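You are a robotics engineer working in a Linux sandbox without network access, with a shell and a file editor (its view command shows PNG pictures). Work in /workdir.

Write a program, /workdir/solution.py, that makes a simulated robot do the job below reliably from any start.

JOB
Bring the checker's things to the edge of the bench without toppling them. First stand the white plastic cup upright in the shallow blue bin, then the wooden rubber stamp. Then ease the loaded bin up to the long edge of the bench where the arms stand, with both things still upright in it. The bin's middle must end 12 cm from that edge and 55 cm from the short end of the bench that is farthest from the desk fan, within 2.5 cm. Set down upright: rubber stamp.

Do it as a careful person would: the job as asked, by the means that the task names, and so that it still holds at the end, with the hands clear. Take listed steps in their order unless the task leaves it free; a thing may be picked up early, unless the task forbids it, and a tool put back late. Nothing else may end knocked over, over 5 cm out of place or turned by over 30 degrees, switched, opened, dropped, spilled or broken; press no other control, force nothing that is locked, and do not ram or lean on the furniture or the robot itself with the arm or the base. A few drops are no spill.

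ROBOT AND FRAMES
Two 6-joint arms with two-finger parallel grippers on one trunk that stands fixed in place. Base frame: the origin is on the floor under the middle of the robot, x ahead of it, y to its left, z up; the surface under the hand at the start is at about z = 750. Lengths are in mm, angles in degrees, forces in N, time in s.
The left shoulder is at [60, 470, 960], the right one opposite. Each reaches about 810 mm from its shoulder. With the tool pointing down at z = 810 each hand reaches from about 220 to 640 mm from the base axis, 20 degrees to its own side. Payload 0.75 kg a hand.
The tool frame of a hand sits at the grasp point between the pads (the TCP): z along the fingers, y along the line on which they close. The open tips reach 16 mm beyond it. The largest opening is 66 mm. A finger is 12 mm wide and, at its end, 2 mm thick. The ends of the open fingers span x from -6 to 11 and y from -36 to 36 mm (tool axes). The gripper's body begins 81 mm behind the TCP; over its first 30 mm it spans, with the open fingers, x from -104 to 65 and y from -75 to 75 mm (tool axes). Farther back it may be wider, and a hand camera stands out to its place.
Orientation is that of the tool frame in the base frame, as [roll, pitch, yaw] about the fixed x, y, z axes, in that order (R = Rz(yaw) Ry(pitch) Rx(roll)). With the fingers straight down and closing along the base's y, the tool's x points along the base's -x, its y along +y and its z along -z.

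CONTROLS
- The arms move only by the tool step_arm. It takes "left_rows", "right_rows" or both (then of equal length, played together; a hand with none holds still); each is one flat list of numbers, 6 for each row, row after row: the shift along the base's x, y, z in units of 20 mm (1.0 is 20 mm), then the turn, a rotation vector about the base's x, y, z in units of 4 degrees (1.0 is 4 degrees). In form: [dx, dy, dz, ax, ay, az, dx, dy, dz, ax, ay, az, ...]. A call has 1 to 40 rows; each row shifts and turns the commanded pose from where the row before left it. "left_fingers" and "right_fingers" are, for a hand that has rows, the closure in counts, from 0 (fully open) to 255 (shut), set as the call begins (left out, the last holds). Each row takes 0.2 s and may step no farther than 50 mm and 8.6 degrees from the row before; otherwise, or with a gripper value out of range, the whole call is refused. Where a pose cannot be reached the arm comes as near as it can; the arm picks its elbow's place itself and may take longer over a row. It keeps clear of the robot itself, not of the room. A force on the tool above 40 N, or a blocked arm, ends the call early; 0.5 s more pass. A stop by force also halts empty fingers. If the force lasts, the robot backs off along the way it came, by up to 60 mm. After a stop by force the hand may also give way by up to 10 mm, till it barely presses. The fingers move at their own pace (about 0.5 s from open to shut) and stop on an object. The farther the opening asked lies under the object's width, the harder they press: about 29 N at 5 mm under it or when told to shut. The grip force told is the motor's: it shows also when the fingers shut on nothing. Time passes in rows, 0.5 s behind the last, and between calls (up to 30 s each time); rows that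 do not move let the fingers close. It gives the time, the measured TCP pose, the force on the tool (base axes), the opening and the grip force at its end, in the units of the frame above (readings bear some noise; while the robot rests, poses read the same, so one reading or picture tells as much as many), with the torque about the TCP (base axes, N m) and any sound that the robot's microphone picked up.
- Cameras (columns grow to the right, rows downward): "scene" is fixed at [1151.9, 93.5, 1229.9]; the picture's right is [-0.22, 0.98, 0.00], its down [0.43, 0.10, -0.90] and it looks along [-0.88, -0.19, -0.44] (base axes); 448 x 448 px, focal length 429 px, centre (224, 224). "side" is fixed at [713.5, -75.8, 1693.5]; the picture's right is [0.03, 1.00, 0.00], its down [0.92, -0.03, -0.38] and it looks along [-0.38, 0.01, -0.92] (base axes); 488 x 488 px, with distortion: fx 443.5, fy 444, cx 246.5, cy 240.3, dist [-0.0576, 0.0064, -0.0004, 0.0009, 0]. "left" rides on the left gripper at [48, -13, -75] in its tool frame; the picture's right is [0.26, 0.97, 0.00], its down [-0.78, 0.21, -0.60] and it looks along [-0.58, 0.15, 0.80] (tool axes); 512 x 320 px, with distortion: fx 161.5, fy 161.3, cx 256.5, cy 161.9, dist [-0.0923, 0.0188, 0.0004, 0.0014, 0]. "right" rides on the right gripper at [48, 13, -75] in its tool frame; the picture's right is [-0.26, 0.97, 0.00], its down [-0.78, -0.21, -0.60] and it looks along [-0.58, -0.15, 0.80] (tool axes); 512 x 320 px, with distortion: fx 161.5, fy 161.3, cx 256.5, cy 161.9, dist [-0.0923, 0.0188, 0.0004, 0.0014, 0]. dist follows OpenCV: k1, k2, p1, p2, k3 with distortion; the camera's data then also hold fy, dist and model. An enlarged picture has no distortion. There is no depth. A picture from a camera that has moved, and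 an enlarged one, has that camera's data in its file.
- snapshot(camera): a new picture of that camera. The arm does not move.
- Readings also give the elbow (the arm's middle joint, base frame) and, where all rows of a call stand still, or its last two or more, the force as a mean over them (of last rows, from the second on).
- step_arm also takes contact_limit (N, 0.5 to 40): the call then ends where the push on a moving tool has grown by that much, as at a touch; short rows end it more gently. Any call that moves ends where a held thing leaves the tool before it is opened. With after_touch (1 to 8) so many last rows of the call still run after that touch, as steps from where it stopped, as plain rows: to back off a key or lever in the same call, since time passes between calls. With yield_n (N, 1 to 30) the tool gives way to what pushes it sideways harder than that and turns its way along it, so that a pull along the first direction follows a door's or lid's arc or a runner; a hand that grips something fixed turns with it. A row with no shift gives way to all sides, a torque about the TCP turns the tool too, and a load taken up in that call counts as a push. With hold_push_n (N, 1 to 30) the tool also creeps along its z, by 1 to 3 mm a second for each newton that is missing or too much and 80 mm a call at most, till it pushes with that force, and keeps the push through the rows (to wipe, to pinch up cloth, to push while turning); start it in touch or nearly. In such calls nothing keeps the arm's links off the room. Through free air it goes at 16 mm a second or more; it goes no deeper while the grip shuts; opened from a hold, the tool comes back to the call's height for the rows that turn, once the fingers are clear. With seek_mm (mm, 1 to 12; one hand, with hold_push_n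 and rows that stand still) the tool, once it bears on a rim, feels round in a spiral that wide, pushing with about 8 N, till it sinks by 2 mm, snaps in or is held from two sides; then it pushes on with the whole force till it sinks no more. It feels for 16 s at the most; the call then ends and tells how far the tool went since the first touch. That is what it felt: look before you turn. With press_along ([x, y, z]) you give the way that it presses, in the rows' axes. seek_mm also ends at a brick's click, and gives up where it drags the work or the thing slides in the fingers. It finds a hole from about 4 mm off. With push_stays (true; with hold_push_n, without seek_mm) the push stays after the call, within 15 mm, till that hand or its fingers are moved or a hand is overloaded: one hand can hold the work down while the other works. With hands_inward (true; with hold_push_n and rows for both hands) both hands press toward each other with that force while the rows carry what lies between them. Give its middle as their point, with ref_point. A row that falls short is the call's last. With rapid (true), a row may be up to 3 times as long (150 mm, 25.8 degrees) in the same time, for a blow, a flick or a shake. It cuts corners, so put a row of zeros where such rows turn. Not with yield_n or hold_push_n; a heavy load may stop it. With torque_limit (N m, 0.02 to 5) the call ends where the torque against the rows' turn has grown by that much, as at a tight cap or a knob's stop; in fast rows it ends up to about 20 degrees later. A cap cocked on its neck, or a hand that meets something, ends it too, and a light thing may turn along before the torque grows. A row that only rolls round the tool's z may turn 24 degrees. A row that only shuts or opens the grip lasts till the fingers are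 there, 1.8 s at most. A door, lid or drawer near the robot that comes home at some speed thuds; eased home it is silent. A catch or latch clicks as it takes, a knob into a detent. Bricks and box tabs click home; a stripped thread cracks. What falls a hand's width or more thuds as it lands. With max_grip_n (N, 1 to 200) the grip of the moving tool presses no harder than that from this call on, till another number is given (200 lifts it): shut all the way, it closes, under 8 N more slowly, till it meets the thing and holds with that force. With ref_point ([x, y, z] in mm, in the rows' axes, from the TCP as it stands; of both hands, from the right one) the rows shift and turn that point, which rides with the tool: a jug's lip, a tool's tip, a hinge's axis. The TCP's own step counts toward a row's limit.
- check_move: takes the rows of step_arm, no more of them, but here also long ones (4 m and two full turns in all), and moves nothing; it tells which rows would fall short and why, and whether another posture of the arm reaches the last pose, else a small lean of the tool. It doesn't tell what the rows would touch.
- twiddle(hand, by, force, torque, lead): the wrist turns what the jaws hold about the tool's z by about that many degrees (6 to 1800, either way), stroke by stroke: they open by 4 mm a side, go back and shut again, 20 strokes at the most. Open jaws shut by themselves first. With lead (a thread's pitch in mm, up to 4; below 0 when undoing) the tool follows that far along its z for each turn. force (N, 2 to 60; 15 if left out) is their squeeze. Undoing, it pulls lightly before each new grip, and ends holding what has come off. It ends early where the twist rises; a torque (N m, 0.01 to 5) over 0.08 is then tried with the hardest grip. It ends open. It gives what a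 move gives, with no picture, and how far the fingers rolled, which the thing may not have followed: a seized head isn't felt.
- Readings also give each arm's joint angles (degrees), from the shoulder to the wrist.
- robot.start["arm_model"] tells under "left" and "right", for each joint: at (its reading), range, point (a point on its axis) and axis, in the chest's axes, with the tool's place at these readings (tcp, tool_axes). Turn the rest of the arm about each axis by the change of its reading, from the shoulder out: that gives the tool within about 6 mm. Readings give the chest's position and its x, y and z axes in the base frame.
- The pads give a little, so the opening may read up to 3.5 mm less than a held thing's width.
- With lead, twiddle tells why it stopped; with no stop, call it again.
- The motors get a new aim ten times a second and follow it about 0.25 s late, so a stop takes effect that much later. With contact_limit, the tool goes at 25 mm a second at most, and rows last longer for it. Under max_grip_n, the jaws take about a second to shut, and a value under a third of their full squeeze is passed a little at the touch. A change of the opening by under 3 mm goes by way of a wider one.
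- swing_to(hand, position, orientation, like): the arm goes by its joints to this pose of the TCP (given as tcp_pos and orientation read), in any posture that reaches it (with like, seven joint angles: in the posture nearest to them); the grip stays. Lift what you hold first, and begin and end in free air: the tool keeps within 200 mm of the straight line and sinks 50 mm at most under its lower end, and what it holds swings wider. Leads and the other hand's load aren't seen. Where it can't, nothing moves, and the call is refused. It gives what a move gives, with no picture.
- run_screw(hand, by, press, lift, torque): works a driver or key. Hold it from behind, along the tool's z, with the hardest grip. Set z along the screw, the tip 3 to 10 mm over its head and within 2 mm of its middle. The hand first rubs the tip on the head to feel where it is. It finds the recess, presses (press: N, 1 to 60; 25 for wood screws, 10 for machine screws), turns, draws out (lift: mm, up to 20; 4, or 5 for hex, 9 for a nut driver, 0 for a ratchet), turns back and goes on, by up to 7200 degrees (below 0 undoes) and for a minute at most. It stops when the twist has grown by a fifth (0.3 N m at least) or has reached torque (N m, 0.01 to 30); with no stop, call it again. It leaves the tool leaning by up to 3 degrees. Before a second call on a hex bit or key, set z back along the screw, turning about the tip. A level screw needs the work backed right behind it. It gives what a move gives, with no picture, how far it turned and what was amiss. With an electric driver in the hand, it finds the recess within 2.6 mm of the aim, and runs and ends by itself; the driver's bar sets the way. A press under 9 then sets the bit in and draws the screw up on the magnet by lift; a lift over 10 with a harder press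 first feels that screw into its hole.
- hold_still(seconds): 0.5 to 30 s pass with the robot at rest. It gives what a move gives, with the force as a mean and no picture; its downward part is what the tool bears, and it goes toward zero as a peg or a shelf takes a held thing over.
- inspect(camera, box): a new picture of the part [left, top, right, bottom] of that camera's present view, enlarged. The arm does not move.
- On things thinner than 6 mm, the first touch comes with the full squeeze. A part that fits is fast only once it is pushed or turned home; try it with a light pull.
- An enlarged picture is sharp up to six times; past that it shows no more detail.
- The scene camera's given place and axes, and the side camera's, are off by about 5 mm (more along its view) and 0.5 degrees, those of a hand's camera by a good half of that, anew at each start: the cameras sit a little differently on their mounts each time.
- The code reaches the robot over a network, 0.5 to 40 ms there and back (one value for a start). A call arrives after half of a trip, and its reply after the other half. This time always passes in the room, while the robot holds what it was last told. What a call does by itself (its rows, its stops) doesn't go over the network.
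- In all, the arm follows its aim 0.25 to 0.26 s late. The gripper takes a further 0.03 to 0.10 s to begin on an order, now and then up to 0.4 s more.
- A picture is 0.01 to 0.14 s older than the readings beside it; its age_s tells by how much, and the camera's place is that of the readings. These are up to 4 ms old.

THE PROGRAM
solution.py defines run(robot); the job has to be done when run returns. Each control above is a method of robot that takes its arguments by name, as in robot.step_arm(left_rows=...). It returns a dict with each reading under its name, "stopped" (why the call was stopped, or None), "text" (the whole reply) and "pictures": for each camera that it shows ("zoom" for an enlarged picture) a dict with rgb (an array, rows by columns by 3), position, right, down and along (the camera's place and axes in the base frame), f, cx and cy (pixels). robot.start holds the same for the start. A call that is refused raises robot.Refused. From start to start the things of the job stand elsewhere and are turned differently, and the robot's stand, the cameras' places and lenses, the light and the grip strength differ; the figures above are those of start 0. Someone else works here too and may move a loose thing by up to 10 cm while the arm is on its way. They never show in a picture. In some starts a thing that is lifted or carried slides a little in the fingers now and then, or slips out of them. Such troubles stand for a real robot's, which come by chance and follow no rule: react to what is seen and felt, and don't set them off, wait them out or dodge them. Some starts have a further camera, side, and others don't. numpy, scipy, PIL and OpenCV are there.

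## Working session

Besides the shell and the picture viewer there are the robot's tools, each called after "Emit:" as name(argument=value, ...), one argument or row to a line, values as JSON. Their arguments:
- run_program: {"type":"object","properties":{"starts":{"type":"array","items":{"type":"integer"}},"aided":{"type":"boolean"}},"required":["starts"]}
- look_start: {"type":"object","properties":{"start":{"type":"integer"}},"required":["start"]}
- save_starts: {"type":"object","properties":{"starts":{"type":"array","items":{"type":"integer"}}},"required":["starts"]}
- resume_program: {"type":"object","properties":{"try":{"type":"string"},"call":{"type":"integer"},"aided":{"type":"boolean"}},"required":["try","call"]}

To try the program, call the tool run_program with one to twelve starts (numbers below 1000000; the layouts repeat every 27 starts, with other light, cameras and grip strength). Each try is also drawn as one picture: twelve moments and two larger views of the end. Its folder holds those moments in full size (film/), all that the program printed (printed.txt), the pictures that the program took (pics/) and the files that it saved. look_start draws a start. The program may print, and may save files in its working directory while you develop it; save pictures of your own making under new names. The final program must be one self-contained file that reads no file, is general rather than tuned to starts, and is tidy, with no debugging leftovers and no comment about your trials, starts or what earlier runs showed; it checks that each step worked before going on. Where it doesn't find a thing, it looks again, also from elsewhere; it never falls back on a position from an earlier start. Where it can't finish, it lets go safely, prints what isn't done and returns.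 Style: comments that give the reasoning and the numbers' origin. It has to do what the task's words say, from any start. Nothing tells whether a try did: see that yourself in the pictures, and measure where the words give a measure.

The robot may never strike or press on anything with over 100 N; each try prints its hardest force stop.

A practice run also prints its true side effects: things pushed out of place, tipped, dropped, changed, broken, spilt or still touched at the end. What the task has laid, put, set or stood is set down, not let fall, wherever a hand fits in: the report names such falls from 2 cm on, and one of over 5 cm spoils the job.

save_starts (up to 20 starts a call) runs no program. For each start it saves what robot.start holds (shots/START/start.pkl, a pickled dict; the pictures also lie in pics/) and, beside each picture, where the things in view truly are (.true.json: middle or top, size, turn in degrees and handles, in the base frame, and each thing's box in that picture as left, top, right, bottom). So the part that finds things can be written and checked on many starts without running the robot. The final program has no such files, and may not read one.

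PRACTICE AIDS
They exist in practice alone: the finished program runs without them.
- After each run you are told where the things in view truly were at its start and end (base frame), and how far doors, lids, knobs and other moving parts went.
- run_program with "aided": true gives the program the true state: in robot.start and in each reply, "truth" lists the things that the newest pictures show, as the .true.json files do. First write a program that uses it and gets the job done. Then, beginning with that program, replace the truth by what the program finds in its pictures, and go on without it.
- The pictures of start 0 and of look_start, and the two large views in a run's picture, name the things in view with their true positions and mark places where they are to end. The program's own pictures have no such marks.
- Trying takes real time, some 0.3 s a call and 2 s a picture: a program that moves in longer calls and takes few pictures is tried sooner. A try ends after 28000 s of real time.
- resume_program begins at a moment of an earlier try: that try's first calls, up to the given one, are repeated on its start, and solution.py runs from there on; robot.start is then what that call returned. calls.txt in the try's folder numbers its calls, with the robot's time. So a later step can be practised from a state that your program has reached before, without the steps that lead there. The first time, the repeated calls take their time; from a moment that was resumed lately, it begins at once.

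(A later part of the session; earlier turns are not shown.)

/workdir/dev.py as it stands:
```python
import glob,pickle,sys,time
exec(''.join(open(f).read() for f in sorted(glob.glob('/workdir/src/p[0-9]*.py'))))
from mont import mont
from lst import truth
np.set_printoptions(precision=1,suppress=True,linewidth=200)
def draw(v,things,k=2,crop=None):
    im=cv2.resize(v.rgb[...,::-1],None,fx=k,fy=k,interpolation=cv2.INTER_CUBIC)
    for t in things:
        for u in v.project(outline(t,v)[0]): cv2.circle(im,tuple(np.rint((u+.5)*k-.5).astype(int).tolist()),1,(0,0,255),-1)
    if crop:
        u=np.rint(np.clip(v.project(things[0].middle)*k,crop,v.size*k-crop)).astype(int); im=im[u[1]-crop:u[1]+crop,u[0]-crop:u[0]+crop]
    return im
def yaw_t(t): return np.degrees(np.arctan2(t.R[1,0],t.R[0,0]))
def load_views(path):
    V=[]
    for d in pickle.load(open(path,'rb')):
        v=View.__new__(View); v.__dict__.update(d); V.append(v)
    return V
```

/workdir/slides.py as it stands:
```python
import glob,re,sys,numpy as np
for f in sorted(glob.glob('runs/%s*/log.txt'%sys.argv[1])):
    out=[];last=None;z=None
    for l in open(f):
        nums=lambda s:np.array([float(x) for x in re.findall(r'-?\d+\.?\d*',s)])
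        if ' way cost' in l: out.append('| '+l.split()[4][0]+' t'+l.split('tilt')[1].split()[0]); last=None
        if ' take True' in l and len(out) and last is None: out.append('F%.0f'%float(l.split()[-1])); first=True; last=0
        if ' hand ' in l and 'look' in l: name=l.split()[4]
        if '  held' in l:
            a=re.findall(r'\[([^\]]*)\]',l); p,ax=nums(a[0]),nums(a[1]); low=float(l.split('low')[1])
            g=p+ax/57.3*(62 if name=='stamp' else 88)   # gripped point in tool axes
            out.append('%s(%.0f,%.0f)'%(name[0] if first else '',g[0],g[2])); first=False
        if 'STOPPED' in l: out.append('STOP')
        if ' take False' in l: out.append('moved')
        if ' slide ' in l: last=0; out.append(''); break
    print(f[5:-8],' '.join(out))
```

Emit:
run_program(
  starts=[129,112,113,114,115,116,117,118,119,120,121,122],
)

```text
start 129: the program ran to its end; ended at 224 s after 197 calls; force stops 0; side effects: none; picture: runs/024_start129/film.png
truly, at the start (base frame, mm): reject cup middle [417.0, -233.0, 800.0], turned -141.0 degrees; shallow blue bin top [558.0, 27.0, 754.0], turned 180.0 degrees; rubber stamp middle [223.0, 208.0, 788.0], turned 151.0 degrees; shallow bin middle [558.0, 27.0, 789.0], turned 180.0 degrees; bare bench strip top [320.0, -100.0, 750.0], turned 90.0 degrees; dial middle [505.0, 250.0, 798.0], turned to 0.0 degrees (shut 0.0, open 355.0); clockwork timer middle [505.0, 250.0, 767.0], turned -110.0 degrees; nozzle cap middle [585.0, -365.0, 838.0], turned 65.0 degrees; batch card middle [520.0, 390.0, 751.0], turned 94.0 degrees; fresh glue bottle middle [585.0, -365.0, 798.0], turned 65.0 degrees; nozzle cap middle [650.0, -420.0, 838.0], turned 115.0 degrees; fresh glue bottle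 middle [650.0, -420.0, 798.0], turned 115.0 degrees; tyre bag middle [743.0, -312.0, 775.0]
truly, at the end (base frame, mm): reject cup middle [297.0, 39.0, 804.0], turned -116.0 degrees; shallow blue bin top [312.0, 130.0, 754.0], turned -179.0 degrees; rubber stamp middle [268.0, 197.0, 792.0], turned 120.0 degrees; shallow bin middle [312.0, 130.0, 789.0], turned -179.0 degrees; bare bench strip top [320.0, -100.0, 750.0], turned 90.0 degrees; bench scale tare button middle [529.0, -645.0, 769.0], slid to -0.0 (shut 0.0, open 2.0); ink pad middle [545.0, 535.0, 758.0], turned 90.0 degrees; nozzle cap middle [585.0, -365.0, 838.0], turned 65.0 degrees; batch card middle [520.0, 390.0, 751.0], turned 94.0 degrees; bench scale middle [615.0, -590.0, 759.0], turned -90.0 degrees; nozzle cap middle [650.0, -420.0, 838.0], turned 115.0 degrees; fresh glue bottle middle [585.0, -365.0, 798.0], turned 65.0 degrees; dial middle [505.0, 250.0, 798.0], turned to 0.0 degrees (shut 0.0, open 355.0)
truly, parts that move: dial turns from 0 (shut) to 355 (open) degrees: 0 at the start, 0 to 0 on the way, 0 at the end; bench scale tare button slides from 0 (shut) to 2 (open) mm: -0 at the start, -0 to -0 on the way, -0 at the end; desk fan vanes turns from 0 (shut) to 180 (open) degrees: 0 at the start, 0 to 0 on the way, 0 at the end
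Done: cup and stamp stand in the bin at its place.
goal [315.1 131.4] bin [313.9 134.9]

start 112: the program ran to its end; ended at 281 s after 242 calls; force stops 0; side effects: none; picture: runs/024_start112/film.png
truly, at the start (base frame, mm): reject cup middle [328.0, -334.0, 800.0], turned -3.0 degrees; shallow blue bin top [617.0, -82.0, 754.0], turned 180.0 degrees; rubber stamp middle [493.0, 209.0, 788.0], turned -69.0 degrees; shallow bin middle [617.0, -82.0, 789.0], turned 180.0 degrees; bare bench strip top [420.0, -100.0, 750.0], turned 90.0 degrees; dial middle [605.0, 250.0, 798.0], turned to 0.0 degrees (shut 0.0, open 355.0); clockwork timer middle [605.0, 250.0, 767.0], turned -110.0 degrees; nozzle cap middle [685.0, -365.0, 838.0], turned 65.0 degrees; fresh glue bottle middle [685.0, -365.0, 798.0], turned 65.0 degrees; batch card middle [620.0, 390.0, 751.0], turned 94.0 degrees
truly, at the end (base frame, mm): reject cup middle [453.0, 39.0, 804.0], turned 10.0 degrees; shallow blue bin top [410.0, 127.0, 754.0], turned 180.0 degrees; rubber stamp middle [363.0, 61.0, 792.0], turned -133.0 degrees; shallow bin middle [410.0, 127.0, 789.0], turned 180.0 degrees; bare bench strip top [420.0, -100.0, 750.0], turned 90.0 degrees; bench scale tare button middle [629.0, -645.0, 769.0], slid to -0.0 (shut 0.0, open 2.0)
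truly, parts that move: dial turns from 0 (shut) to 355 (open) degrees: 0 at the start, 0 to 0 on the way, 0 at the end; bench scale tare button slides from 0 (shut) to 2 (open) mm: -0 at the start, -0 to -0 on the way, -0 at the end
Done: cup and stamp stand in the bin at its place.
goal [406.7 128.8] bin [408.2 128.7]

start 113: the program ran to its end; ended at 265 s after 226 calls; force stops 0; side effects: none; picture: runs/024_start113/film.png
truly, at the start (base frame, mm): reject cup middle [330.0, -339.0, 800.0], turned 129.0 degrees; shallow blue bin top [653.0, -225.0, 754.0], turned 180.0 degrees; rubber stamp middle [357.0, 139.0, 788.0], turned 91.0 degrees; shallow bin middle [653.0, -225.0, 789.0], turned 180.0 degrees; bare bench strip top [370.0, -250.0, 750.0], turned 90.0 degrees; dial middle [555.0, 100.0, 798.0], turned to 0.0 degrees (shut 0.0, open 355.0); clockwork timer middle [555.0, 100.0, 767.0], turned -110.0 degrees; batch card middle [570.0, 240.0, 751.0], turned 94.0 degrees; nozzle cap middle [635.0, -515.0, 838.0], turned 65.0 degrees; fresh glue bottle middle [635.0, -515.0, 798.0], turned 65.0 degrees
truly, at the end (base frame, mm): reject cup middle [312.0, -113.0, 804.0], turned 126.0 degrees; shallow blue bin top [355.0, -24.0, 754.0], turned 177.0 degrees; rubber stamp middle [373.0, 0.0, 792.0], turned 59.0 degrees; shallow bin middle [355.0, -24.0, 789.0], turned 177.0 degrees; bare bench strip top [370.0, -250.0, 750.0], turned 90.0 degrees; nozzle cap middle [635.0, -515.0, 838.0], turned 65.0 degrees; fresh glue bottle middle [635.0, -515.0, 798.0], turned 65.0 degrees; nozzle cap middle [700.0, -570.0, 838.0], turned 115.0 degrees
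truly, parts that move: dial turns from 0 (shut) to 355 (open) degrees: 0 at the start, 0 to 0 on the way, 0 at the end
Done: cup and stamp stand in the bin at its place.
goal [354.5 -21.9] bin [352.8 -24.1]

start 114: the program ran to its end; ended at 220 s after 185 calls; force stops 0; side effects: none; picture: runs/024_start114/film.png
truly, at the start (base frame, mm): reject cup middle [295.0, -202.0, 800.0], turned 145.0 degrees; shallow blue bin top [534.0, 8.0, 754.0], turned 180.0 degrees; rubber stamp middle [306.0, 191.0, 788.0], turned -140.0 degrees; shallow bin middle [534.0, 8.0, 789.0], turned 180.0 degrees; bare bench strip top [370.0, -50.0, 750.0], turned 90.0 degrees; dial middle [555.0, 300.0, 798.0], turned to 0.0 degrees (shut 0.0, open 355.0); clockwork timer middle [555.0, 300.0, 767.0], turned -110.0 degrees; nozzle cap middle [635.0, -315.0, 838.0], turned 65.0 degrees; fresh glue bottle middle [635.0, -315.0, 798.0], turned 65.0 degrees; batch card middle [570.0, 440.0, 751.0], turned 94.0 degrees
truly, at the end (base frame, mm): reject cup middle [348.0, 86.0, 804.0], turned 163.0 degrees; shallow blue bin top [360.0, 180.0, 754.0], turned -178.0 degrees; rubber stamp middle [315.0, 244.0, 792.0], turned -116.0 degrees; shallow bin middle [360.0, 180.0, 789.0], turned -178.0 degrees; bare bench strip top [370.0, -50.0, 750.0], turned 90.0 degrees; bench scale tare button middle [579.0, -595.0, 769.0], slid to -0.0 (shut 0.0, open 2.0); batch card middle [570.0, 440.0, 751.0], turned 94.0 degrees; ink pad middle [595.0, 585.0, 758.0], turned 90.0 degrees; dial middle [555.0, 300.0, 798.0], turned to 0.0 degrees (shut 0.0, open 355.0)
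truly, parts that move: dial turns from 0 (shut) to 355 (open) degrees: 0 at the start, 0 to 0 on the way, 0 at the end; bench scale tare button slides from 0 (shut) to 2 (open) mm: -0 at the start, -0 to -0 on the way, -0 at the end; desk fan vanes turns from 0 (shut) to 180 (open) degrees: 0 at the start, 0 to 0 on the way, 0 at the end
Done: cup and stamp stand in the bin at its place.
goal [360.5 176.5] bin [362.6 179.2]

start 115: the program ran to its end; ended at 235 s after 198 calls; force stops 0; side effects: none; picture: runs/024_start115/film.png
truly, at the start (base frame, mm): reject cup middle [348.0, -407.0, 800.0], turned 71.0 degrees; shallow blue bin top [583.0, -116.0, 754.0], turned 180.0 degrees; rubber stamp middle [346.0, 29.0, 788.0], turned -156.0 degrees; shallow bin middle [583.0, -116.0, 789.0], turned 180.0 degrees; bare bench strip top [320.0, -150.0, 750.0], turned 90.0 degrees; dial middle [505.0, 200.0, 798.0], turned to 0.0 degrees (shut 0.0, open 355.0); clockwork timer middle [505.0, 200.0, 767.0], turned -110.0 degrees; nozzle cap middle [585.0, -415.0, 838.0], turned 65.0 degrees; fresh glue bottle middle [585.0, -415.0, 798.0], turned 65.0 degrees; nozzle cap middle [650.0, -470.0, 838.0], turned 115.0 degrees; batch card middle [520.0, 340.0, 751.0], turned 94.0 degrees; fresh glue bottle middle [650.0, -470.0, 798.0], turned 115.0 degrees; tyre bag middle [743.0, -362.0, 775.0]
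truly, at the end (base frame, mm): reject cup middle [289.0, -6.0, 804.0], turned 102.0 degrees; shallow blue bin top [311.0, 81.0, 754.0], turned 179.0 degrees; rubber stamp middle [269.0, 127.0, 792.0], turned 164.0 degrees; shallow bin middle [311.0, 81.0, 789.0], turned 179.0 degrees; bare bench strip top [320.0, -150.0, 750.0], turned 90.0 degrees; nozzle cap middle [585.0, -415.0, 838.0], turned 65.0 degrees; bench scale tare button middle [529.0, -695.0, 769.0], slid to -0.0 (shut 0.0, open 2.0); ink pad middle [545.0, 485.0, 758.0], turned 90.0 degrees; nozzle cap middle [650.0, -470.0, 838.0], turned 115.0 degrees; fresh glue bottle middle [585.0, -415.0, 798.0], turned 65.0 degrees; batch card middle [520.0, 340.0, 751.0], turned 94.0 degrees; bench scale middle [615.0, -640.0, 759.0], turned -90.0 degrees; fresh glue bottle middle [650.0, -470.0, 798.0], turned 115.0 degrees
truly, parts that move: dial turns from 0 (shut) to 355 (open) degrees: 0 at the start, 0 to 0 on the way, 0 at the end; bench scale tare button slides from 0 (shut) to 2 (open) mm: -0 at the start, -0 to -0 on the way, -0 at the end
Done: cup and stamp stand in the bin at its place.
goal [309.   77.6] bin [308.   83.1]

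start 116: the program ran to its end; ended at 286 s after 248 calls; force stops 0; side effects: none; picture: runs/024_start116/film.png
truly, at the start (base frame, mm): reject cup middle [294.0, -189.0, 800.0], turned -74.0 degrees; shallow blue bin top [611.0, -108.0, 754.0], turned -180.0 degrees; rubber stamp middle [359.0, 264.0, 788.0], turned 83.0 degrees; shallow bin middle [611.0, -108.0, 789.0], turned -180.0 degrees; bare bench strip top [370.0, -100.0, 750.0], turned 90.0 degrees; dial middle [555.0, 250.0, 798.0], turned to 0.0 degrees (shut 0.0, open 355.0); clockwork timer middle [555.0, 250.0, 767.0], turned -110.0 degrees; nozzle cap middle [635.0, -365.0, 838.0], turned 65.0 degrees; batch card middle [570.0, 390.0, 751.0], turned 94.0 degrees; fresh glue bottle middle [635.0, -365.0, 798.0], turned 65.0 degrees; nozzle cap middle [700.0, -420.0, 838.0], turned 115.0 degrees
truly, at the end (base frame, mm): reject cup middle [377.0, 38.0, 804.0], turned -78.0 degrees; shallow blue bin top [355.0, 130.0, 754.0], turned 179.0 degrees; rubber stamp middle [317.0, 107.0, 792.0], turned 14.0 degrees; shallow bin middle [355.0, 130.0, 789.0], turned 179.0 degrees; bare bench strip top [370.0, -100.0, 750.0], turned 90.0 degrees; ink pad middle [595.0, 535.0, 758.0], turned 90.0 degrees; nozzle cap middle [635.0, -365.0, 838.0], turned 65.0 degrees; batch card middle [570.0, 390.0, 751.0], turned 94.0 degrees
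truly, parts that move: dial turns from 0 (shut) to 355 (open) degrees: 0 at the start, 0 to 0 on the way, 0 at the end; bench scale tare button slides from 0 (shut) to 2 (open) mm: -0 at the start, -0 to -0 on the way, -0 at the end
Done: cup and stamp stand in the bin at its place.
goal [357.9 126.1] bin [354.9 129.3]

start 117: the program ran to its end; ended at 252 s after 213 calls; force stops 0; side effects: none; picture: runs/024_start117/film.png
truly, at the start (base frame, mm): reject cup middle [395.0, -250.0, 800.0], turned 107.0 degrees; shallow blue bin top [599.0, -51.0, 754.0], turned -180.0 degrees; rubber stamp middle [340.0, 151.0, 788.0], turned -151.0 degrees; shallow bin middle [599.0, -51.0, 789.0], turned -180.0 degrees; bare bench strip top [370.0, -100.0, 750.0], turned 90.0 degrees; dial middle [555.0, 250.0, 798.0], turned to 0.0 degrees (shut 0.0, open 355.0); clockwork timer middle [555.0, 250.0, 767.0], turned -110.0 degrees; nozzle cap middle [635.0, -365.0, 838.0], turned 65.0 degrees; batch card middle [570.0, 390.0, 751.0], turned 94.0 degrees; fresh glue bottle middle [635.0, -365.0, 798.0], turned 65.0 degrees; nozzle cap middle [700.0, -420.0, 838.0], turned 115.0 degrees
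truly, at the end (base frame, mm): reject cup middle [339.0, 43.0, 804.0], turned 136.0 degrees; shallow blue bin top [359.0, 129.0, 754.0], turned 179.0 degrees; rubber stamp middle [322.0, 217.0, 792.0], turned -149.0 degrees; shallow bin middle [359.0, 129.0, 789.0], turned 179.0 degrees; bare bench strip top [370.0, -100.0, 750.0], turned 90.0 degrees; ink pad middle [595.0, 535.0, 758.0], turned 90.0 degrees; batch card middle [570.0, 390.0, 751.0], turned 94.0 degrees; nozzle cap middle [635.0, -365.0, 838.0], turned 65.0 degrees
truly, parts that move: dial turns from 0 (shut) to 355 (open) degrees: 0 at the start, 0 to 0 on the way, 0 at the end; bench scale tare button slides from 0 (shut) to 2 (open) mm: -0 at the start, -0 to -0 on the way, -0 at the end
Done: cup and stamp stand in the bin at its place.
goal [358.3 124.4] bin [357.3 126.9]

start 118: the program ran to its end; ended at 223 s after 185 calls; force stops 0; side effects: none; picture: runs/024_start118/film.png
truly, at the start (base frame, mm): reject cup middle [296.0, -191.0, 800.0], turned 1.0 degrees; shallow blue bin top [509.0, -31.0, 754.0], turned 180.0 degrees; rubber stamp middle [366.0, 191.0, 788.0], turned 119.0 degrees; shallow bin middle [509.0, -31.0, 789.0], turned 180.0 degrees; bare bench strip top [370.0, -50.0, 750.0], turned 90.0 degrees; dial middle [555.0, 300.0, 798.0], turned to 0.0 degrees (shut 0.0, open 355.0); clockwork timer middle [555.0, 300.0, 767.0], turned -110.0 degrees; nozzle cap middle [635.0, -315.0, 838.0], turned 65.0 degrees; fresh glue bottle middle [635.0, -315.0, 798.0], turned 65.0 degrees
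truly, at the end (base frame, mm): reject cup middle [336.0, 88.0, 804.0], turned 6.0 degrees; shallow blue bin top [355.0, 180.0, 754.0], turned 179.0 degrees; rubber stamp middle [331.0, 269.0, 792.0], turned 103.0 degrees; shallow bin middle [355.0, 180.0, 789.0], turned 179.0 degrees; bare bench strip top [370.0, -50.0, 750.0], turned 90.0 degrees; batch card middle [570.0, 440.0, 751.0], turned 94.0 degrees; ink pad middle [595.0, 585.0, 758.0], turned 90.0 degrees; dial middle [555.0, 300.0, 798.0], turned to 0.0 degrees (shut 0.0, open 355.0)
truly, parts that move: dial turns from 0 (shut) to 355 (open) degrees: 0 at the start, 0 to 0 on the way, 0 at the end; bench scale tare button slides from 0 (shut) to 2 (open) mm: -0 at the start, -0 to -0 on the way, -0 at the end; desk fan vanes turns from 0 (shut) to 180 (open) degrees: 0 at the start, 0 to 0 on the way, 0 at the end
Done: cup and stamp stand in the bin at its place.
goal [360.1 178.1] bin [357.6 181. ]

start 119: the program ran to its end; ended at 227 s after 198 calls; force stops 0; side effects: none; picture: runs/024_start119/film.png
truly, at the start (base frame, mm): reject cup middle [415.0, -338.0, 800.0], turned 39.0 degrees; shallow blue bin top [547.0, -68.0, 754.0], turned 180.0 degrees; rubber stamp middle [384.0, 29.0, 788.0], turned -65.0 degrees; shallow bin middle [547.0, -68.0, 789.0], turned 180.0 degrees; bare bench strip top [370.0, -150.0, 750.0], turned 90.0 degrees; dial middle [555.0, 200.0, 798.0], turned to 0.0 degrees (shut 0.0, open 355.0); clockwork timer middle [555.0, 200.0, 767.0], turned -110.0 degrees; nozzle cap middle [635.0, -415.0, 838.0], turned 65.0 degrees; fresh glue bottle middle [635.0, -415.0, 798.0], turned 65.0 degrees; batch card middle [570.0, 340.0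, 751.0], turned 94.0 degrees
truly, at the end (base frame, mm): reject cup middle [398.0, -14.0, 804.0], turned 69.0 degrees; shallow blue bin top [360.0, 78.0, 754.0], turned 179.0 degrees; rubber stamp middle [315.0, 32.0, 792.0], turned -90.0 degrees; shallow bin middle [360.0, 78.0, 789.0], turned 179.0 degrees; bare bench strip top [370.0, -150.0, 750.0], turned 90.0 degrees; nozzle cap middle [635.0, -415.0, 838.0], turned 65.0 degrees; ink pad middle [595.0, 485.0, 758.0], turned 90.0 degrees
truly, parts that move: dial turns from 0 (shut) to 355 (open) degrees: 0 at the start, 0 to 0 on the way, 0 at the end; bench scale tare button slides from 0 (shut) to 2 (open) mm: -0 at the start, -0 to -0 on the way, -0 at the end
Done: cup and stamp stand in the bin at its place.
goal [360.5  71.5] bin [360.6  75.6]

start 120: the program ran to its end; ended at 243 s after 197 calls; force stops 0; side effects: none; picture: runs/024_start120/film.png
truly, at the start (base frame, mm): reject cup middle [304.0, -231.0, 800.0], turned -106.0 degrees; shallow blue bin top [633.0, -166.0, 754.0], turned 180.0 degrees; rubber stamp middle [457.0, 76.0, 788.0], turned 169.0 degrees; shallow bin middle [633.0, -166.0, 789.0], turned 180.0 degrees; bare bench strip top [370.0, -150.0, 750.0], turned 90.0 degrees; nozzle cap middle [635.0, -415.0, 838.0], turned 65.0 degrees; dial middle [555.0, 200.0, 798.0], turned to 0.0 degrees (shut 0.0, open 355.0); clockwork timer middle [555.0, 200.0, 767.0], turned -110.0 degrees; fresh glue bottle middle [635.0, -415.0, 798.0], turned 65.0 degrees
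truly, at the end (base frame, mm): reject cup middle [337.0, -9.0, 804.0], turned -106.0 degrees; shallow blue bin top [353.0, 82.0, 754.0], turned 179.0 degrees; rubber stamp middle [371.0, 127.0, 792.0], turned 131.0 degrees; shallow bin middle [353.0, 82.0, 789.0], turned 179.0 degrees; bare bench strip top [370.0, -150.0, 750.0], turned 90.0 degrees; nozzle cap middle [635.0, -415.0, 838.0], turned 65.0 degrees; bench scale tare button middle [579.0, -695.0, 769.0], slid to -0.0 (shut 0.0, open 2.0); ink pad middle [595.0, 485.0, 758.0], turned 90.0 degrees; fresh glue bottle middle [635.0, -415.0, 798.0], turned 65.0 degrees
truly, parts that move: dial turns from 0 (shut) to 355 (open) degrees: 0 at the start, 0 to 0 on the way, 0 at the end; bench scale tare button slides from 0 (shut) to 2 (open) mm: -0 at the start, -0 to -0 on the way, -0 at the end
Done: cup and stamp stand in the bin at its place.
goal [359.9  77.6] bin [355.9  82.5]

start 121: the program ran to its end; ended at 218 s after 179 calls; force stops 0; side effects: none; picture: runs/024_start121/film.png
truly, at the start (base frame, mm): reject cup middle [405.0, -208.0, 800.0], turned -96.0 degrees; shallow blue bin top [554.0, 32.0, 754.0], turned 180.0 degrees; rubber stamp middle [416.0, 374.0, 788.0], turned 44.0 degrees; shallow bin middle [554.0, 32.0, 789.0], turned 180.0 degrees; bare bench strip top [320.0, -50.0, 750.0], turned 90.0 degrees; dial middle [505.0, 300.0, 798.0], turned to 0.0 degrees (shut 0.0, open 355.0); clockwork timer middle [505.0, 300.0, 767.0], turned -110.0 degrees; batch card middle [520.0, 440.0, 751.0], turned 94.0 degrees; nozzle cap middle [585.0, -315.0, 838.0], turned 65.0 degrees
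truly, at the end (base frame, mm): reject cup middle [303.0, 90.0, 804.0], turned -52.0 degrees; shallow blue bin top [315.0, 176.0, 754.0], turned -178.0 degrees; rubber stamp middle [267.0, 241.0, 792.0], turned 46.0 degrees; shallow bin middle [315.0, 176.0, 789.0], turned -178.0 degrees; bare bench strip top [320.0, -50.0, 750.0], turned 90.0 degrees; bench scale tare button middle [529.0, -595.0, 769.0], slid to -0.0 (shut 0.0, open 2.0); batch card middle [520.0, 440.0, 751.0], turned 94.0 degrees; ink pad middle [545.0, 585.0, 758.0], turned 90.0 degrees; desk fan vanes middle [611.0, -827.0, 1015.0], turned to 0.0 degrees (shut 0.0, open 180.0); dial middle [505.0, 300.0, 798.0], turned to 0.0 degrees (shut 0.0, open 355.0); bench scale middle [615.0, -540.0, 759.0], turned -90.0 degrees; nozzle cap middle [585.0, -315.0, 838.0], turned 65.0 degrees; clockwork timer middle [505.0, 300.0, 767.0], turned -110.0 degrees; nozzle cap middle [650.0, -370.0, 838.0], turned 115.0 degrees
truly, parts that move: dial turns from 0 (shut) to 355 (open) degrees: 0 at the start, 0 to 0 on the way, 0 at the end; bench scale tare button slides from 0 (shut) to 2 (open) mm: -0 at the start, -0 to -0 on the way, -0 at the end; desk fan vanes turns from 0 (shut) to 180 (open) degrees: 0 at the start, 0 to 0 on the way, 0 at the end
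Done: cup and stamp stand in the bin at its place.
goal [316.5 175.5] bin [316.8 175.3]

start 122: the program ran to its end; ended at 236 s after 206 calls; force stops 0; side effects: none; picture: runs/024_start122/film.png
truly, at the start (base frame, mm): reject cup middle [321.0, -305.0, 800.0], turned 92.0 degrees; shallow blue bin top [556.0, 31.0, 754.0], turned 180.0 degrees; rubber stamp middle [367.0, 360.0, 788.0], turned -47.0 degrees; shallow bin middle [556.0, 31.0, 789.0], turned 180.0 degrees; bare bench strip top [320.0, 0.0, 750.0], turned 90.0 degrees; dial middle [505.0, 350.0, 798.0], turned to 0.0 degrees (shut 0.0, open 355.0); clockwork timer middle [505.0, 350.0, 767.0], turned -110.0 degrees; nozzle cap middle [585.0, -265.0, 838.0], turned 65.0 degrees; fresh glue bottle middle [585.0, -265.0, 798.0], turned 65.0 degrees; batch card middle [520.0, 490.0, 751.0], turned 94.0 degrees; nozzle cap middle [650.0, -320.0, 838.0], turned 115.0 degrees; fresh glue bottle middle [650.0, -320.0, 798.0], turned 115.0 degrees
truly, at the end (base frame, mm): reject cup middle [277.0, 133.0, 804.0], turned 88.0 degrees; shallow blue bin top [317.0, 226.0, 754.0], turned 176.0 degrees; rubber stamp middle [302.0, 290.0, 792.0], turned -43.0 degrees; shallow bin middle [317.0, 226.0, 789.0], turned 176.0 degrees; bare bench strip top [320.0, 0.0, 750.0], turned 90.0 degrees; bench scale tare button middle [529.0, -545.0, 769.0], slid to -0.0 (shut 0.0, open 2.0); desk fan vanes middle [611.0, -777.0, 1015.0], turned to 0.0 degrees (shut 0.0, open 180.0); batch card middle [520.0, 490.0, 751.0], turned 94.0 degrees; dial middle [505.0, 350.0, 798.0], turned to 0.0 degrees (shut 0.0, open 355.0); ink pad middle [545.0, 635.0, 758.0], turned 90.0 degrees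; clockwork timer middle [505.0, 350.0, 767.0], turned -110.0 degrees; desk fan middle [593.0, -814.0, 949.0], turned 155.0 degrees; bench scale middle [615.0, -490.0, 759.0], turned -90.0 degrees
truly, parts that move: dial turns from 0 (shut) to 355 (open) degrees: 0 at the start, 0 to 0 on the way, 0 at the end; bench scale tare button slides from 0 (shut) to 2 (open) mm: -0 at the start, -0 to -0 on the way, -0 at the end; desk fan vanes turns from 0 (shut) to 180 (open) degrees: 0 at the start, 0 to 0 on the way, 0 at the end
Done: cup and stamp stand in the bin at its place.
goal [315.1 224.2] bin [317.7 224. ]
```

```bash
cd /workdir && grep -c "held back" runs/024_*/log.txt; grep "TROUBLE\|STOPPED\|MISS\|take False\|lift False" runs/024_*/log.txt | cut -c1-200; grep -A22 "held back" runs/024_start129/log.txt | grep -v " reg " | tail -32; python3 slides.py 024; cat > t41.py <<'EOF'
import glob,numpy as np
D=np.array([[float(x) for x in l.split()[1:]] for f in glob.glob('runs/024_*/force.txt') for l in open(f)])
F=np.linalg.norm(D[:,1:],axis=1)
for a,b in ((0,400),(400,500),(500,540),(540,560),(560,575),(575,585),(585,592),(592,620)):
    m=(D[:,0]>=a)&(D[:,0]<b)
    if m.any(): print(a,b,m.sum(),np.percentile(F[m],[50,90,100]).round(1))
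EOF
python3 t41.py
```

```text
runs/024_start112/log.txt:0
runs/024_start113/log.txt:0
runs/024_start114/log.txt:0
runs/024_start115/log.txt:0
runs/024_start116/log.txt:0
runs/024_start117/log.txt:0
runs/024_start118/log.txt:0
runs/024_start119/log.txt:0
runs/024_start120/log.txt:0
runs/024_start121/log.txt:0
runs/024_start122/log.txt:0
runs/024_start129/log.txt:11
runs/024_start114/log.txt: 108 take False 36.1 0.1
runs/024_start119/log.txt:  96 look 4 MISS cup cup [ 416.1 -338.5  750. ] tilt 0.0 yaw 1.2 q 0.83;
runs/024_start119/log.txt: 101 take False 35.8 0.1
runs/024_start119/log.txt: 113 take False 35.8 0.1
runs/024_start122/log.txt: 227 take False 40.4 0.2
 149 held back left [224.  207.7 791.8] -91.78 20.0
 150 held back left [222.9 207.9 791.8] -106.78 20.0
 150 held back left [221.8 208.3 791.8] -121.78 20.0
 150 held back left [220.9 209.1 791.8] -136.78 20.0
 150 held back left [225.2 210.1 791.2] -61.78 10.0
 150 held back left [225.7 210.5 791.2] -46.78 10.0
 151 held back left [224.7 209.9 791.2] -76.78 10.0
 151 held back left [226.1 210.9 791.2] -31.78 10.0
 151 held back left [224.1 209.9 791.2] -91.78 10.0
 151 held back left [226.3 211.5 791.2] -16.78 10.0
 151 held back left [223.5 209.9 791.2] -106.78 10.0
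 151 way cost 2.0 left [226.4 212.  791.2] yaw -2 tilt 10 
 154  move right [ 310. -560. 1060.] [ 1.8  4.7 27.1] [-1.  -1.8  0.1]
 159  move left [226.4 212.  900. ] [-0.2 -1.1  0.7] [ 0.  -0.3 -0.1]
 162 look 14 ok stamp [225.2 212.1 750. ] tilt 0.0 yaw 149.4 q 0.77;
 165  move left [227.5 212.  847.2] [ 2.  -0.7  0.7] [-0.2 -0.3  0.1]
 168 look 15 ok stamp [225.1 212.1 750. ] tilt 0.0 yaw 149.2 q 0.80;
 170  move left [227.4 212.  791.2] [-0.9  1.   0.6] [ 0.  -0.1  0.1]
 173 look 16 ok stamp [226.3 212.6 750. ] tilt 0.0 yaw 148.2 q 0.76;
 174 take True 24.0 33.0
 178  move left [226.5 213.  816.8] [-0.2  0.1  0.1] [-0.   0.2 -0.4]
 180 look 17 hand stamp [226.6 212.8 775.4] tilt 0.7 yaw 148.9 q 0.73;
 180   held [ 6.9 -0.5 41.2] [ -9.3   0.2 -56.5] gap 24.0 slid 0.04 low 775.08
 183  move left [226.5 213.  911.8] [ 2.2 -4.5 -0.9] [-0.1 -0.1  0.5]
 186 look 18 hand stamp [228.7 207.9 868.9] tilt 1.4 yaw 150.7 q 0.81;
 186   held [ 7.4 -0.6 41.1] [ -8.9   0.3 -56.6] gap 24.0 slid 0.72 low 868.26
 186 lift True
 191  move left [518.8  97.2 915.7] [-0.6 -3.4  2. ] [-1.5  1.   0.2]
024_start112 | r t30 F33 c(1,-2) (2,-3) (2,-3) (2,-3) (2,-3) (2,-3) | l t10 F33 s(-0,-22) (-1,-21) (-1,-21) (-1,-21) (-1,-21) | r t20 F33 s(-4,-22) (-5,-21) (-6,-21) (-6,-20) (-6,-20) 
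024_start113 | r t11 F32 c(-1,-2) (-1,-2) (-1,-2) (0,-2) (0,-2) | r t40 F33 s(-8,-21) (-8,-22) (-8,-21) (-8,-21) (-9,-21) 
024_start114 | r t20 moved | r t20 F33 c(-1,-2) (-0,-2) (-0,-3) (-1,-2) (-1,-2) | l t20 F33 s(0,-22) (-1,-21) (-2,-21) (-1,-22) (-1,-21) 
024_start115 | r t11 F22 c(1,-2) (1,-2) (1,-2) (1,-2) (1,-2) | r t20 F22 s(-4,-22) (-5,-22) (-5,-21) (-5,-20) (-5,-20) 
024_start116 | r t30 F33 c(2,-1) (2,-1) (2,-1) (1,-1) (1,-1) | l t0 F34 s(-0,-20) (-0,-20) (-0,-20) (-0,-20) (-0,-20) | r t20 F33 s(-2,-21) (-2,-21) (-3,-20) (-3,-20) (-3,-20) (-3,-21) 
024_start117 | r t30 F22 c(1,1) (2,1) (2,1) (3,1) (3,1) (3,1) 
024_start118 | r t11 F34 c(1,-2) (0,-2) (1,-2) (1,-2) (1,-2) | l t20 F33 s(-5,-22) (1,-23) (-1,-23) (-7,-21) (-8,-20) 
024_start119 | r t20 moved | r t20 moved | r t20 F33 c(1,-1) (1,-2) (1,-2) (2,-2) (3,-2) | r t20 F32 s(0,-22) (-0,-22) (-1,-22) (-1,-22) (0,-22) 
024_start120 | r t20 F23 c(-1,-3) (0,-3) (-1,-3) (-0,-3) (0,-3) | r t50 F23 s(-7,-19) (-7,-19) (-10,-14) (-9,-17) (-7,-18) 
024_start121 | r t30 F25 c(-0,3) (-0,3) (2,5) (1,5) (1,5) | l t20 F25 s(-4,-21) (-4,-21) (-5,-20) (-5,-20) (-5,-20) 
024_start122 | r t30 F31 c(0,-1) (1,-2) (1,-2) (2,-2) (1,-2) | l t20 F31 s(-3,-20) (-2,-20) (-2,-19) (-3,-18) (-6,-17) (-9,-14) (-10,-13) (-9,-14) 
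024_start129 | r t30 F33 c(0,0) (1,-0) (1,-0) (2,-1) (2,-1) | l t10 F33 s(-3,-20) (-2,-20) (-3,-20) (2,-21) (2,-21) 
0 400 306 [10.3 15.2 18.2]
400 500 234 [11.  19.  22.9]
500 540 231 [ 9.  22.5 24.9]
540 560 211 [ 9.8 24.8 29.1]
560 575 73 [17.8 29.1 34.9]
575 585 31 [27.6 32.2 34.5]
585 592 10 [30.6 36.8 37.1]
592 620 3 [16.6 34.  38.4]
```

```bash
cd /workdir && grep -v " reg " runs/024_start117/log.txt | sed -n '/way cost/,$p' | sed -n 32,85p | cut -c1-150; echo; grep -v " reg " runs/024_start122/log.txt | sed -n '/way cost/,$p' | sed -n 38,90p | cut -c1-150
```

```text
 141 look 14 ok cup [ 580.6 -139.3  754. ] tilt 1.1 yaw 28.6 q 0.88;
 142 slide cost 2.4 right [500.5 -66.1 816. ] yaw 90 tilt 20 [-60.   -0.2  -0. ]
 146  move right [500.5 -66.1 900. ] [-1.1 -0.3  1.6] [0.3 0.1 0.1]
 150 look 15 ok bin [599.  -50.7 750. ] tilt 0.0 yaw 0.4 q 0.64;
 152  move right [501.  -66.1 872. ] [-0.4  0.6 -2. ] [-0.  -0.2  0.1]
 154 look 16 ok bin [599.2 -51.6 750. ] tilt 0.0 yaw 0.4 q 0.63;
 157  move right [501.2 -67.  816. ] [-1.  -0.5 -0.5] [-0.1  0.3 -0.1]
 159 look 17 ok bin [599.3 -50.8 750. ] tilt 0.0 yaw 0.3 q 0.63;
 161 take True 12.8 21.3
 163  move right [470.1 -67.8 816.3] [ 8.  -3.2 -2.4] [ 0.1 -0.8 -0.1]
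 166  move right [440.1 -67.9 816.3] [-0.3 -0.9 -1.6] [-0.3  0.2 -0.2]
 170  move right [439.7 -68.6 870.8] [ -8.6  -0.5 -17.8] [-1.3  2.2  0. ]
 171  move right [439.7 -68.6 900. ] [-0.9  2.6  0.6] [0.  0.2 0. ]
 178 look 18 ok bin [538.2 -55.3 750. ] tilt 0.0 yaw -1.4 q 0.68;
 178 look 19 ok cup [ 516.2 -142.1  754. ] tilt 1.1 yaw 36.1 q 0.91;
 179 look 20 ok stamp [338.9 148.3 750. ] tilt 0.0 yaw 29.2 q 0.79;
 180 way cost 4.2 left [343.4 143.6 792.7] yaw -46 tilt 30 
 183  move right [ 310. -560. 1060.] [-2.2 -4.9 20.7] [ 2.2 -1.2 -0.7]
 187  move left [343.4 143.6 900. ] [ 0.2 -0.5  1.1] [ 0.   0.5 -0.1]
 191 look 21 ok stamp [339.7 147.  750. ] tilt 0.0 yaw 29.2 q 0.78;
 193  move left [344.3 142.4 848.7] [-0.1  0.6 -0.8] [-0.2 -0.1  0.2]
 197 look 22 ok stamp [339.8 147.1 750. ] tilt 0.0 yaw 30.3 q 0.78;
 199  move left [344.3 142.4 792.7] [-0.1  0.8 -0.9] [ 0.4 -0.1 -0.1]
 203 look 23 ok stamp [339.8 146.9 750. ] tilt 0.0 yaw 29.2 q 0.72;
 205 take True 23.7 21.8
 209  move left [343.5 143.4 816.4] [-0.7  1.6 -1.9] [0.4 0.2 0.1]
 211 look 24 hand stamp [339.4 148.7 773.4] tilt 0.6 yaw 29.4 q 0.68;
 211   held [25.  -0.2 33.3] [-28.2   0.4 -49.9] gap 23.6 slid 0.32 low 773.4
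 214  move left [343.5 143.4 911.4] [ 2.9 -2.5 -1.9] [ 0.1  0.1 -0. ]
 217 look 25 hand stamp [350.6 135.7 869.8] tilt 15.0 yaw 28.6 q 0.77;
 217   held [14.2 -0.7 38. ] [-14.5   0.8 -55.4] gap 23.9 slid 1.37 low 865.23
 217 lift True
 223  move left [503.4  30.9 914.4] [ 1.4 -0.2  0.3] [0.2 0.  0.1]
 226 look 26 hand stamp [502.3  34.1 873. ] tilt 1.1 yaw 29.6 q 0.57;
 226   held [14.6 -0.4 39.2] [-14.9   0.7 -55.3] gap 24.1 slid 1.3 low 872.84
 226 look 27 ok bin [537.5 -54.6 750. ] tilt 0.0 yaw -1.4 q 0.67;
 232  move left [503.1  30.9 815.7] [-1.1  1.6 -2.6] [0.2 0.2 0. ]
 235 look 28 hand stamp [498.6  36.1 771.1] tilt 1.6 yaw 30.6 q 0.75;
 235   held [15.4 -0.2 39.3] [-15.7   0.6 -55.1] gap 24.2 slid 1.34 low 770.81
 237  move left [503.1  30.7 795. ] [ 1.2 -2.1  3.3] [-0.1 -0.1  0.2]
 240 look 29 hand stamp [501.   32.  756.3] tilt 1.5 yaw 30.1 q 0.81;
 240   held [16.2 -0.3 39.1] [-14.9   0.6 -55.3] gap 24.2 slid 0.73 low 755.99
 243  move left [503.2  27.6 853.4] [ -4.5   5.4 -28.9] [ 1.9  2.  -0.2]
 244  move left [503.2  27.6 900. ] [ 3.7 -2.7  0.8] [0.3 0.1 0. ]
 248 look 30 ok stamp [498.5  34.9 754. ] tilt 1.3 yaw 31.2 q 0.77;
 248 slide cost 0.7 right [439.5 -52.3 816. ] yaw 89 tilt 10 [-183.4    4.4   -0. ]
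 252  move left [ 310.  560. 1060.] [ 4.9 -4.9 27.1] [-0.5 -2.2 -0.2]
 256  move right [439.5 -52.3 900. ] [-0.1 -0.6 -2.3] [-0.2  0.3  0.2]
 259 look 31 ok bin [535.5 -52.6 750. ] tilt 0.0 yaw -1.2 q 0.63;
 261 look 32 ok bin [535.9 -52.2 750. ] tilt 0.0 yaw -1.0 q 0.63;
 263  move right [438.  -49.9 872. ] [-1.8 -0.1 -1.8] [ 0.2  0.2 -0.1]
 265 look 33 ok bin [535.5 -52.2 750. ] tilt 0.0 yaw -1.1 q 0.63;
 267  move right [437.6 -49.8 816. ] [0.7 0.4 1.6] [ 0.  0. -0.]
 269 look 34 ok bin [535.7 -51.6 750. ] tilt 0.0 yaw -1.3 q 0.64;

 166 take True 23.8 30.7
 169  move left [372.2 357.  816.8] [-0.3 -0.5 -1.4] [ 0.1  0.2 -0.2]
 171 look 17 hand stamp [368.8 358.3 773.1] tilt 0.9 yaw 133.1 q 0.63;
 171   held [17.9  0.5 38.3] [-19.    0.2 -54.1] gap 23.8 slid 0.54 low 772.77
 174  move left [372.2 357.  911.8] [ 2.5 -0.8 -0.3] [-0.2  0.2  0.1]
 177 look 18 hand stamp [372.3 357.8 868.9] tilt 1.4 yaw 133.4 q 0.70;
 177   held [17.4  0.8 39.1] [-18.3   0.1 -54.3] gap 23.8 slid 1.09 low 868.33
 177 lift True
 181  move left [518.6  95.  916.6] [2.9 1.7 4.4] [-0.  -1.6 -0. ]
 184 look 19 hand stamp [518.8 100.2 877.1] tilt 1.5 yaw 135.0 q 0.57;
 184   held [18.1  1.3 40. ] [-18.9  -0.1 -54.1] gap 23.8 slid 2.24 low 876.69
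 184 look 20 ok bin [555.2  32.  750. ] tilt 0.0 yaw 0.4 q 0.72;
 188  move left [518.4  94.7 817.7] [-0.8 -1.  -1. ] [-0.2  0.1  0.3]
 191 look 21 hand stamp [514.7  95.6 773.9] tilt 1.2 yaw 136.8 q 0.71;
 191   held [17.9  1.  40.1] [-19.2  -0.1 -54. ] gap 23.8 slid 2.33 low 773.75
 193  move left [518.   95.  796.7] [-1.   0.2  0.3] [-0.3 -0.1  0.2]
 195 look 22 hand stamp [505.5 100.  754. ] tilt 12.0 yaw 134.6 q 0.74;
 195   held [26.3  1.  36.2] [-30.1  -0.1 -48.8] gap 23.8 slid 3.09 low 748.09
 197  move left [518.   95.1 797.6] [ 5.  0. -1.] [-0.4 -0.1  0.6]
 200 look 23 hand stamp [511.5  99.6 752.7] tilt 11.3 yaw 135.0 q 0.59;
 200   held [33.7  1.  30.8] [-39.1  -0.1 -41.8] gap 23.8 slid 3.84 low 747.13
 202  move left [518.2  95.  798.5] [ 2.7  4.2 -0.8] [ 0.4 -0.1  0.4]
 204 look 24 hand stamp [506.7 105.3 753.2] tilt 13.1 yaw 134.7 q 0.60;
 204   held [41.6  1.  22. ] [-47.5  -0.2 -32. ] gap 23.8 slid 5.12 low 746.67
 207  move left [519.5  94.6 799.8] [-0.2 -2.6  9.1] [-0.6 -0.4 -0.5]
 209 look 25 hand stamp [512.6  95.  762. ] tilt 1.3 yaw 134.2 q 0.78;
 209   held [43.2  1.2 19.7] [-47.9  -0.1 -31.5] gap 24.2 slid 5.9 low 761.82
 213  move left [517.6  91.3 863.9] [ -5.3   3.2 -28.1] [ 3.1  1.5 -0.6]
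 214  move left [517.6  91.3 900. ] [-3.2 -1.6 -5.3] [ 0.6  0.8 -0.4]
 217 look 26 ok stamp [514.1  82.8 754. ] tilt 1.2 yaw 128.8 q 0.80;
 217 slide cost 1.5 left [457.2  31.4 816. ] yaw -90 tilt 20 [-238.9   -1.5   -0. ]
 222  move left [457.2  31.4 900. ] [ 1.3 -0.8  3. ] [-0.4 -0.3 -0.3]
 224 look 27 ok bin [526.4  22.  750. ] tilt 0.0 yaw -5.1 q 0.70;
 227 look 28 ok bin [526.3  20.1 750. ] tilt 0.0 yaw -5.0 q 0.71;
 227 take False 40.4 0.2
 227 slide cost 1.2 left [430.   43.5 816. ] yaw -95 tilt 10 [-227.3   19.8   -0. ]
 231  move left [430.   43.5 900. ] [ 0.6 -1.9  2.8] [-0.5 -0.6 -0.1]
 233 look 29 ok bin [526.1  20.3 750. ] tilt 0.0 yaw -5.1 q 0.71;
 237  move left [429.7  43.8 872. ] [-0.6  0.9 -3.9] [0.3 0.4 0.2]
 239 look 30 ok bin [526.4  20.2 750. ] tilt 0.0 yaw -5.1 q 0.71;
 242  move left [430.1  43.6 816. ] [ 0.2  0.1 -0.4] [-0.2 -0.2  0. ]
 244 look 31 ok bin [526.7  20.3 750. ] tilt 0.0 yaw -5.2 q 0.72;
 245 take True 12.6 30.8
 247  move left [392.4  47.  816.6] [ 7.9  2.7 -1.7] [ 0.2 -0.5  0.4]
 250  move left [354.5  50.3 816.6] [ 0.9  0.1 -1.3] [-0.  -0.2 -0. ]
 252  move left [316.7  53.6 816.6] [-1.1 -0.7 -2.4] [0.5 0.3 0.2]
 254  move left [278.8  56.9 816.6] [-1.6 -0.3 -1.7] [ 0.4  0.4 -0. ]
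 256  move left [240.9  60.2 816.6] [-1.9  1.5 -1.7] [ 0.3  0.2 -0.3]
 258  move left [203.   63.5 816.6] [-0.7  0.6 -2.1] [ 0.3 -0.4  0.1]
 261  move left [209.8  64.5 872.1] [-10.7   2.7  -7.4] [ 1.2  1.3 -0.7]
 262  move left [209.8  64.5 900. ] [-2.5 -3.2  0.2] [ 0.2  0.1 -0.3]
 269 look 32 ok bin [300.7  40.1 750. ] tilt 0.0 yaw -3.8 q 0.69;
 269 look 33 ok cup [259.4 -50.4 754. ] tilt 0.0 yaw 0.6 q 0.93;
```

```bash
cd /workdir && cat show.py && python3 show.py 024_start122:21,22,23,24,25,26
```

```text
from dev import *
SH={s.name:s for s in(CUP,STAMP,BIN)}
def load_look(run,n):
    tag,D,T=pickle.load(open(f'runs/{run}/look{n:02d}.pkl','rb'));V=[]
    if isinstance(D,int): V=load_look(run,D)[0]; D=[]
    for d in D:
        v=View.__new__(View); v.__dict__.update(d); v.bin=None; c=d.get('clear')
        if v.rgb.ndim<3: v.rgb=cv2.imdecode(v.rgb,1); c=np.unpackbits(c)[:v.rgb[...,0].size].reshape(v.rgb.shape[:2])>0
        v.balance(np.array(v.white)); v.clear=v.clear if c is None else c; V.append(v)
    return V,[Thing(SH[a],R,p,q) for a,R,p,q in T]
if __name__=='__main__':
    ims=[]
    for a in sys.argv[1:]:
        run,ns=a.split(':')
        for n in ns.split(','):
            V,T=load_look(run,int(n)); T=T[:1]
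            r=[draw(V[0],T,1)]+[draw(v,T,2,160) if T else cv2.resize(v.rgb[...,::-1],(320,320)) for v in V[1:] if v.camera in('scene','side')][:2]
            ims.append(np.hstack(r+[np.zeros((320,320,3),np.uint8)]*(3-len(r))))
    mont(ims,1 if len(ims)<4 else 2,'v/a.png')
```

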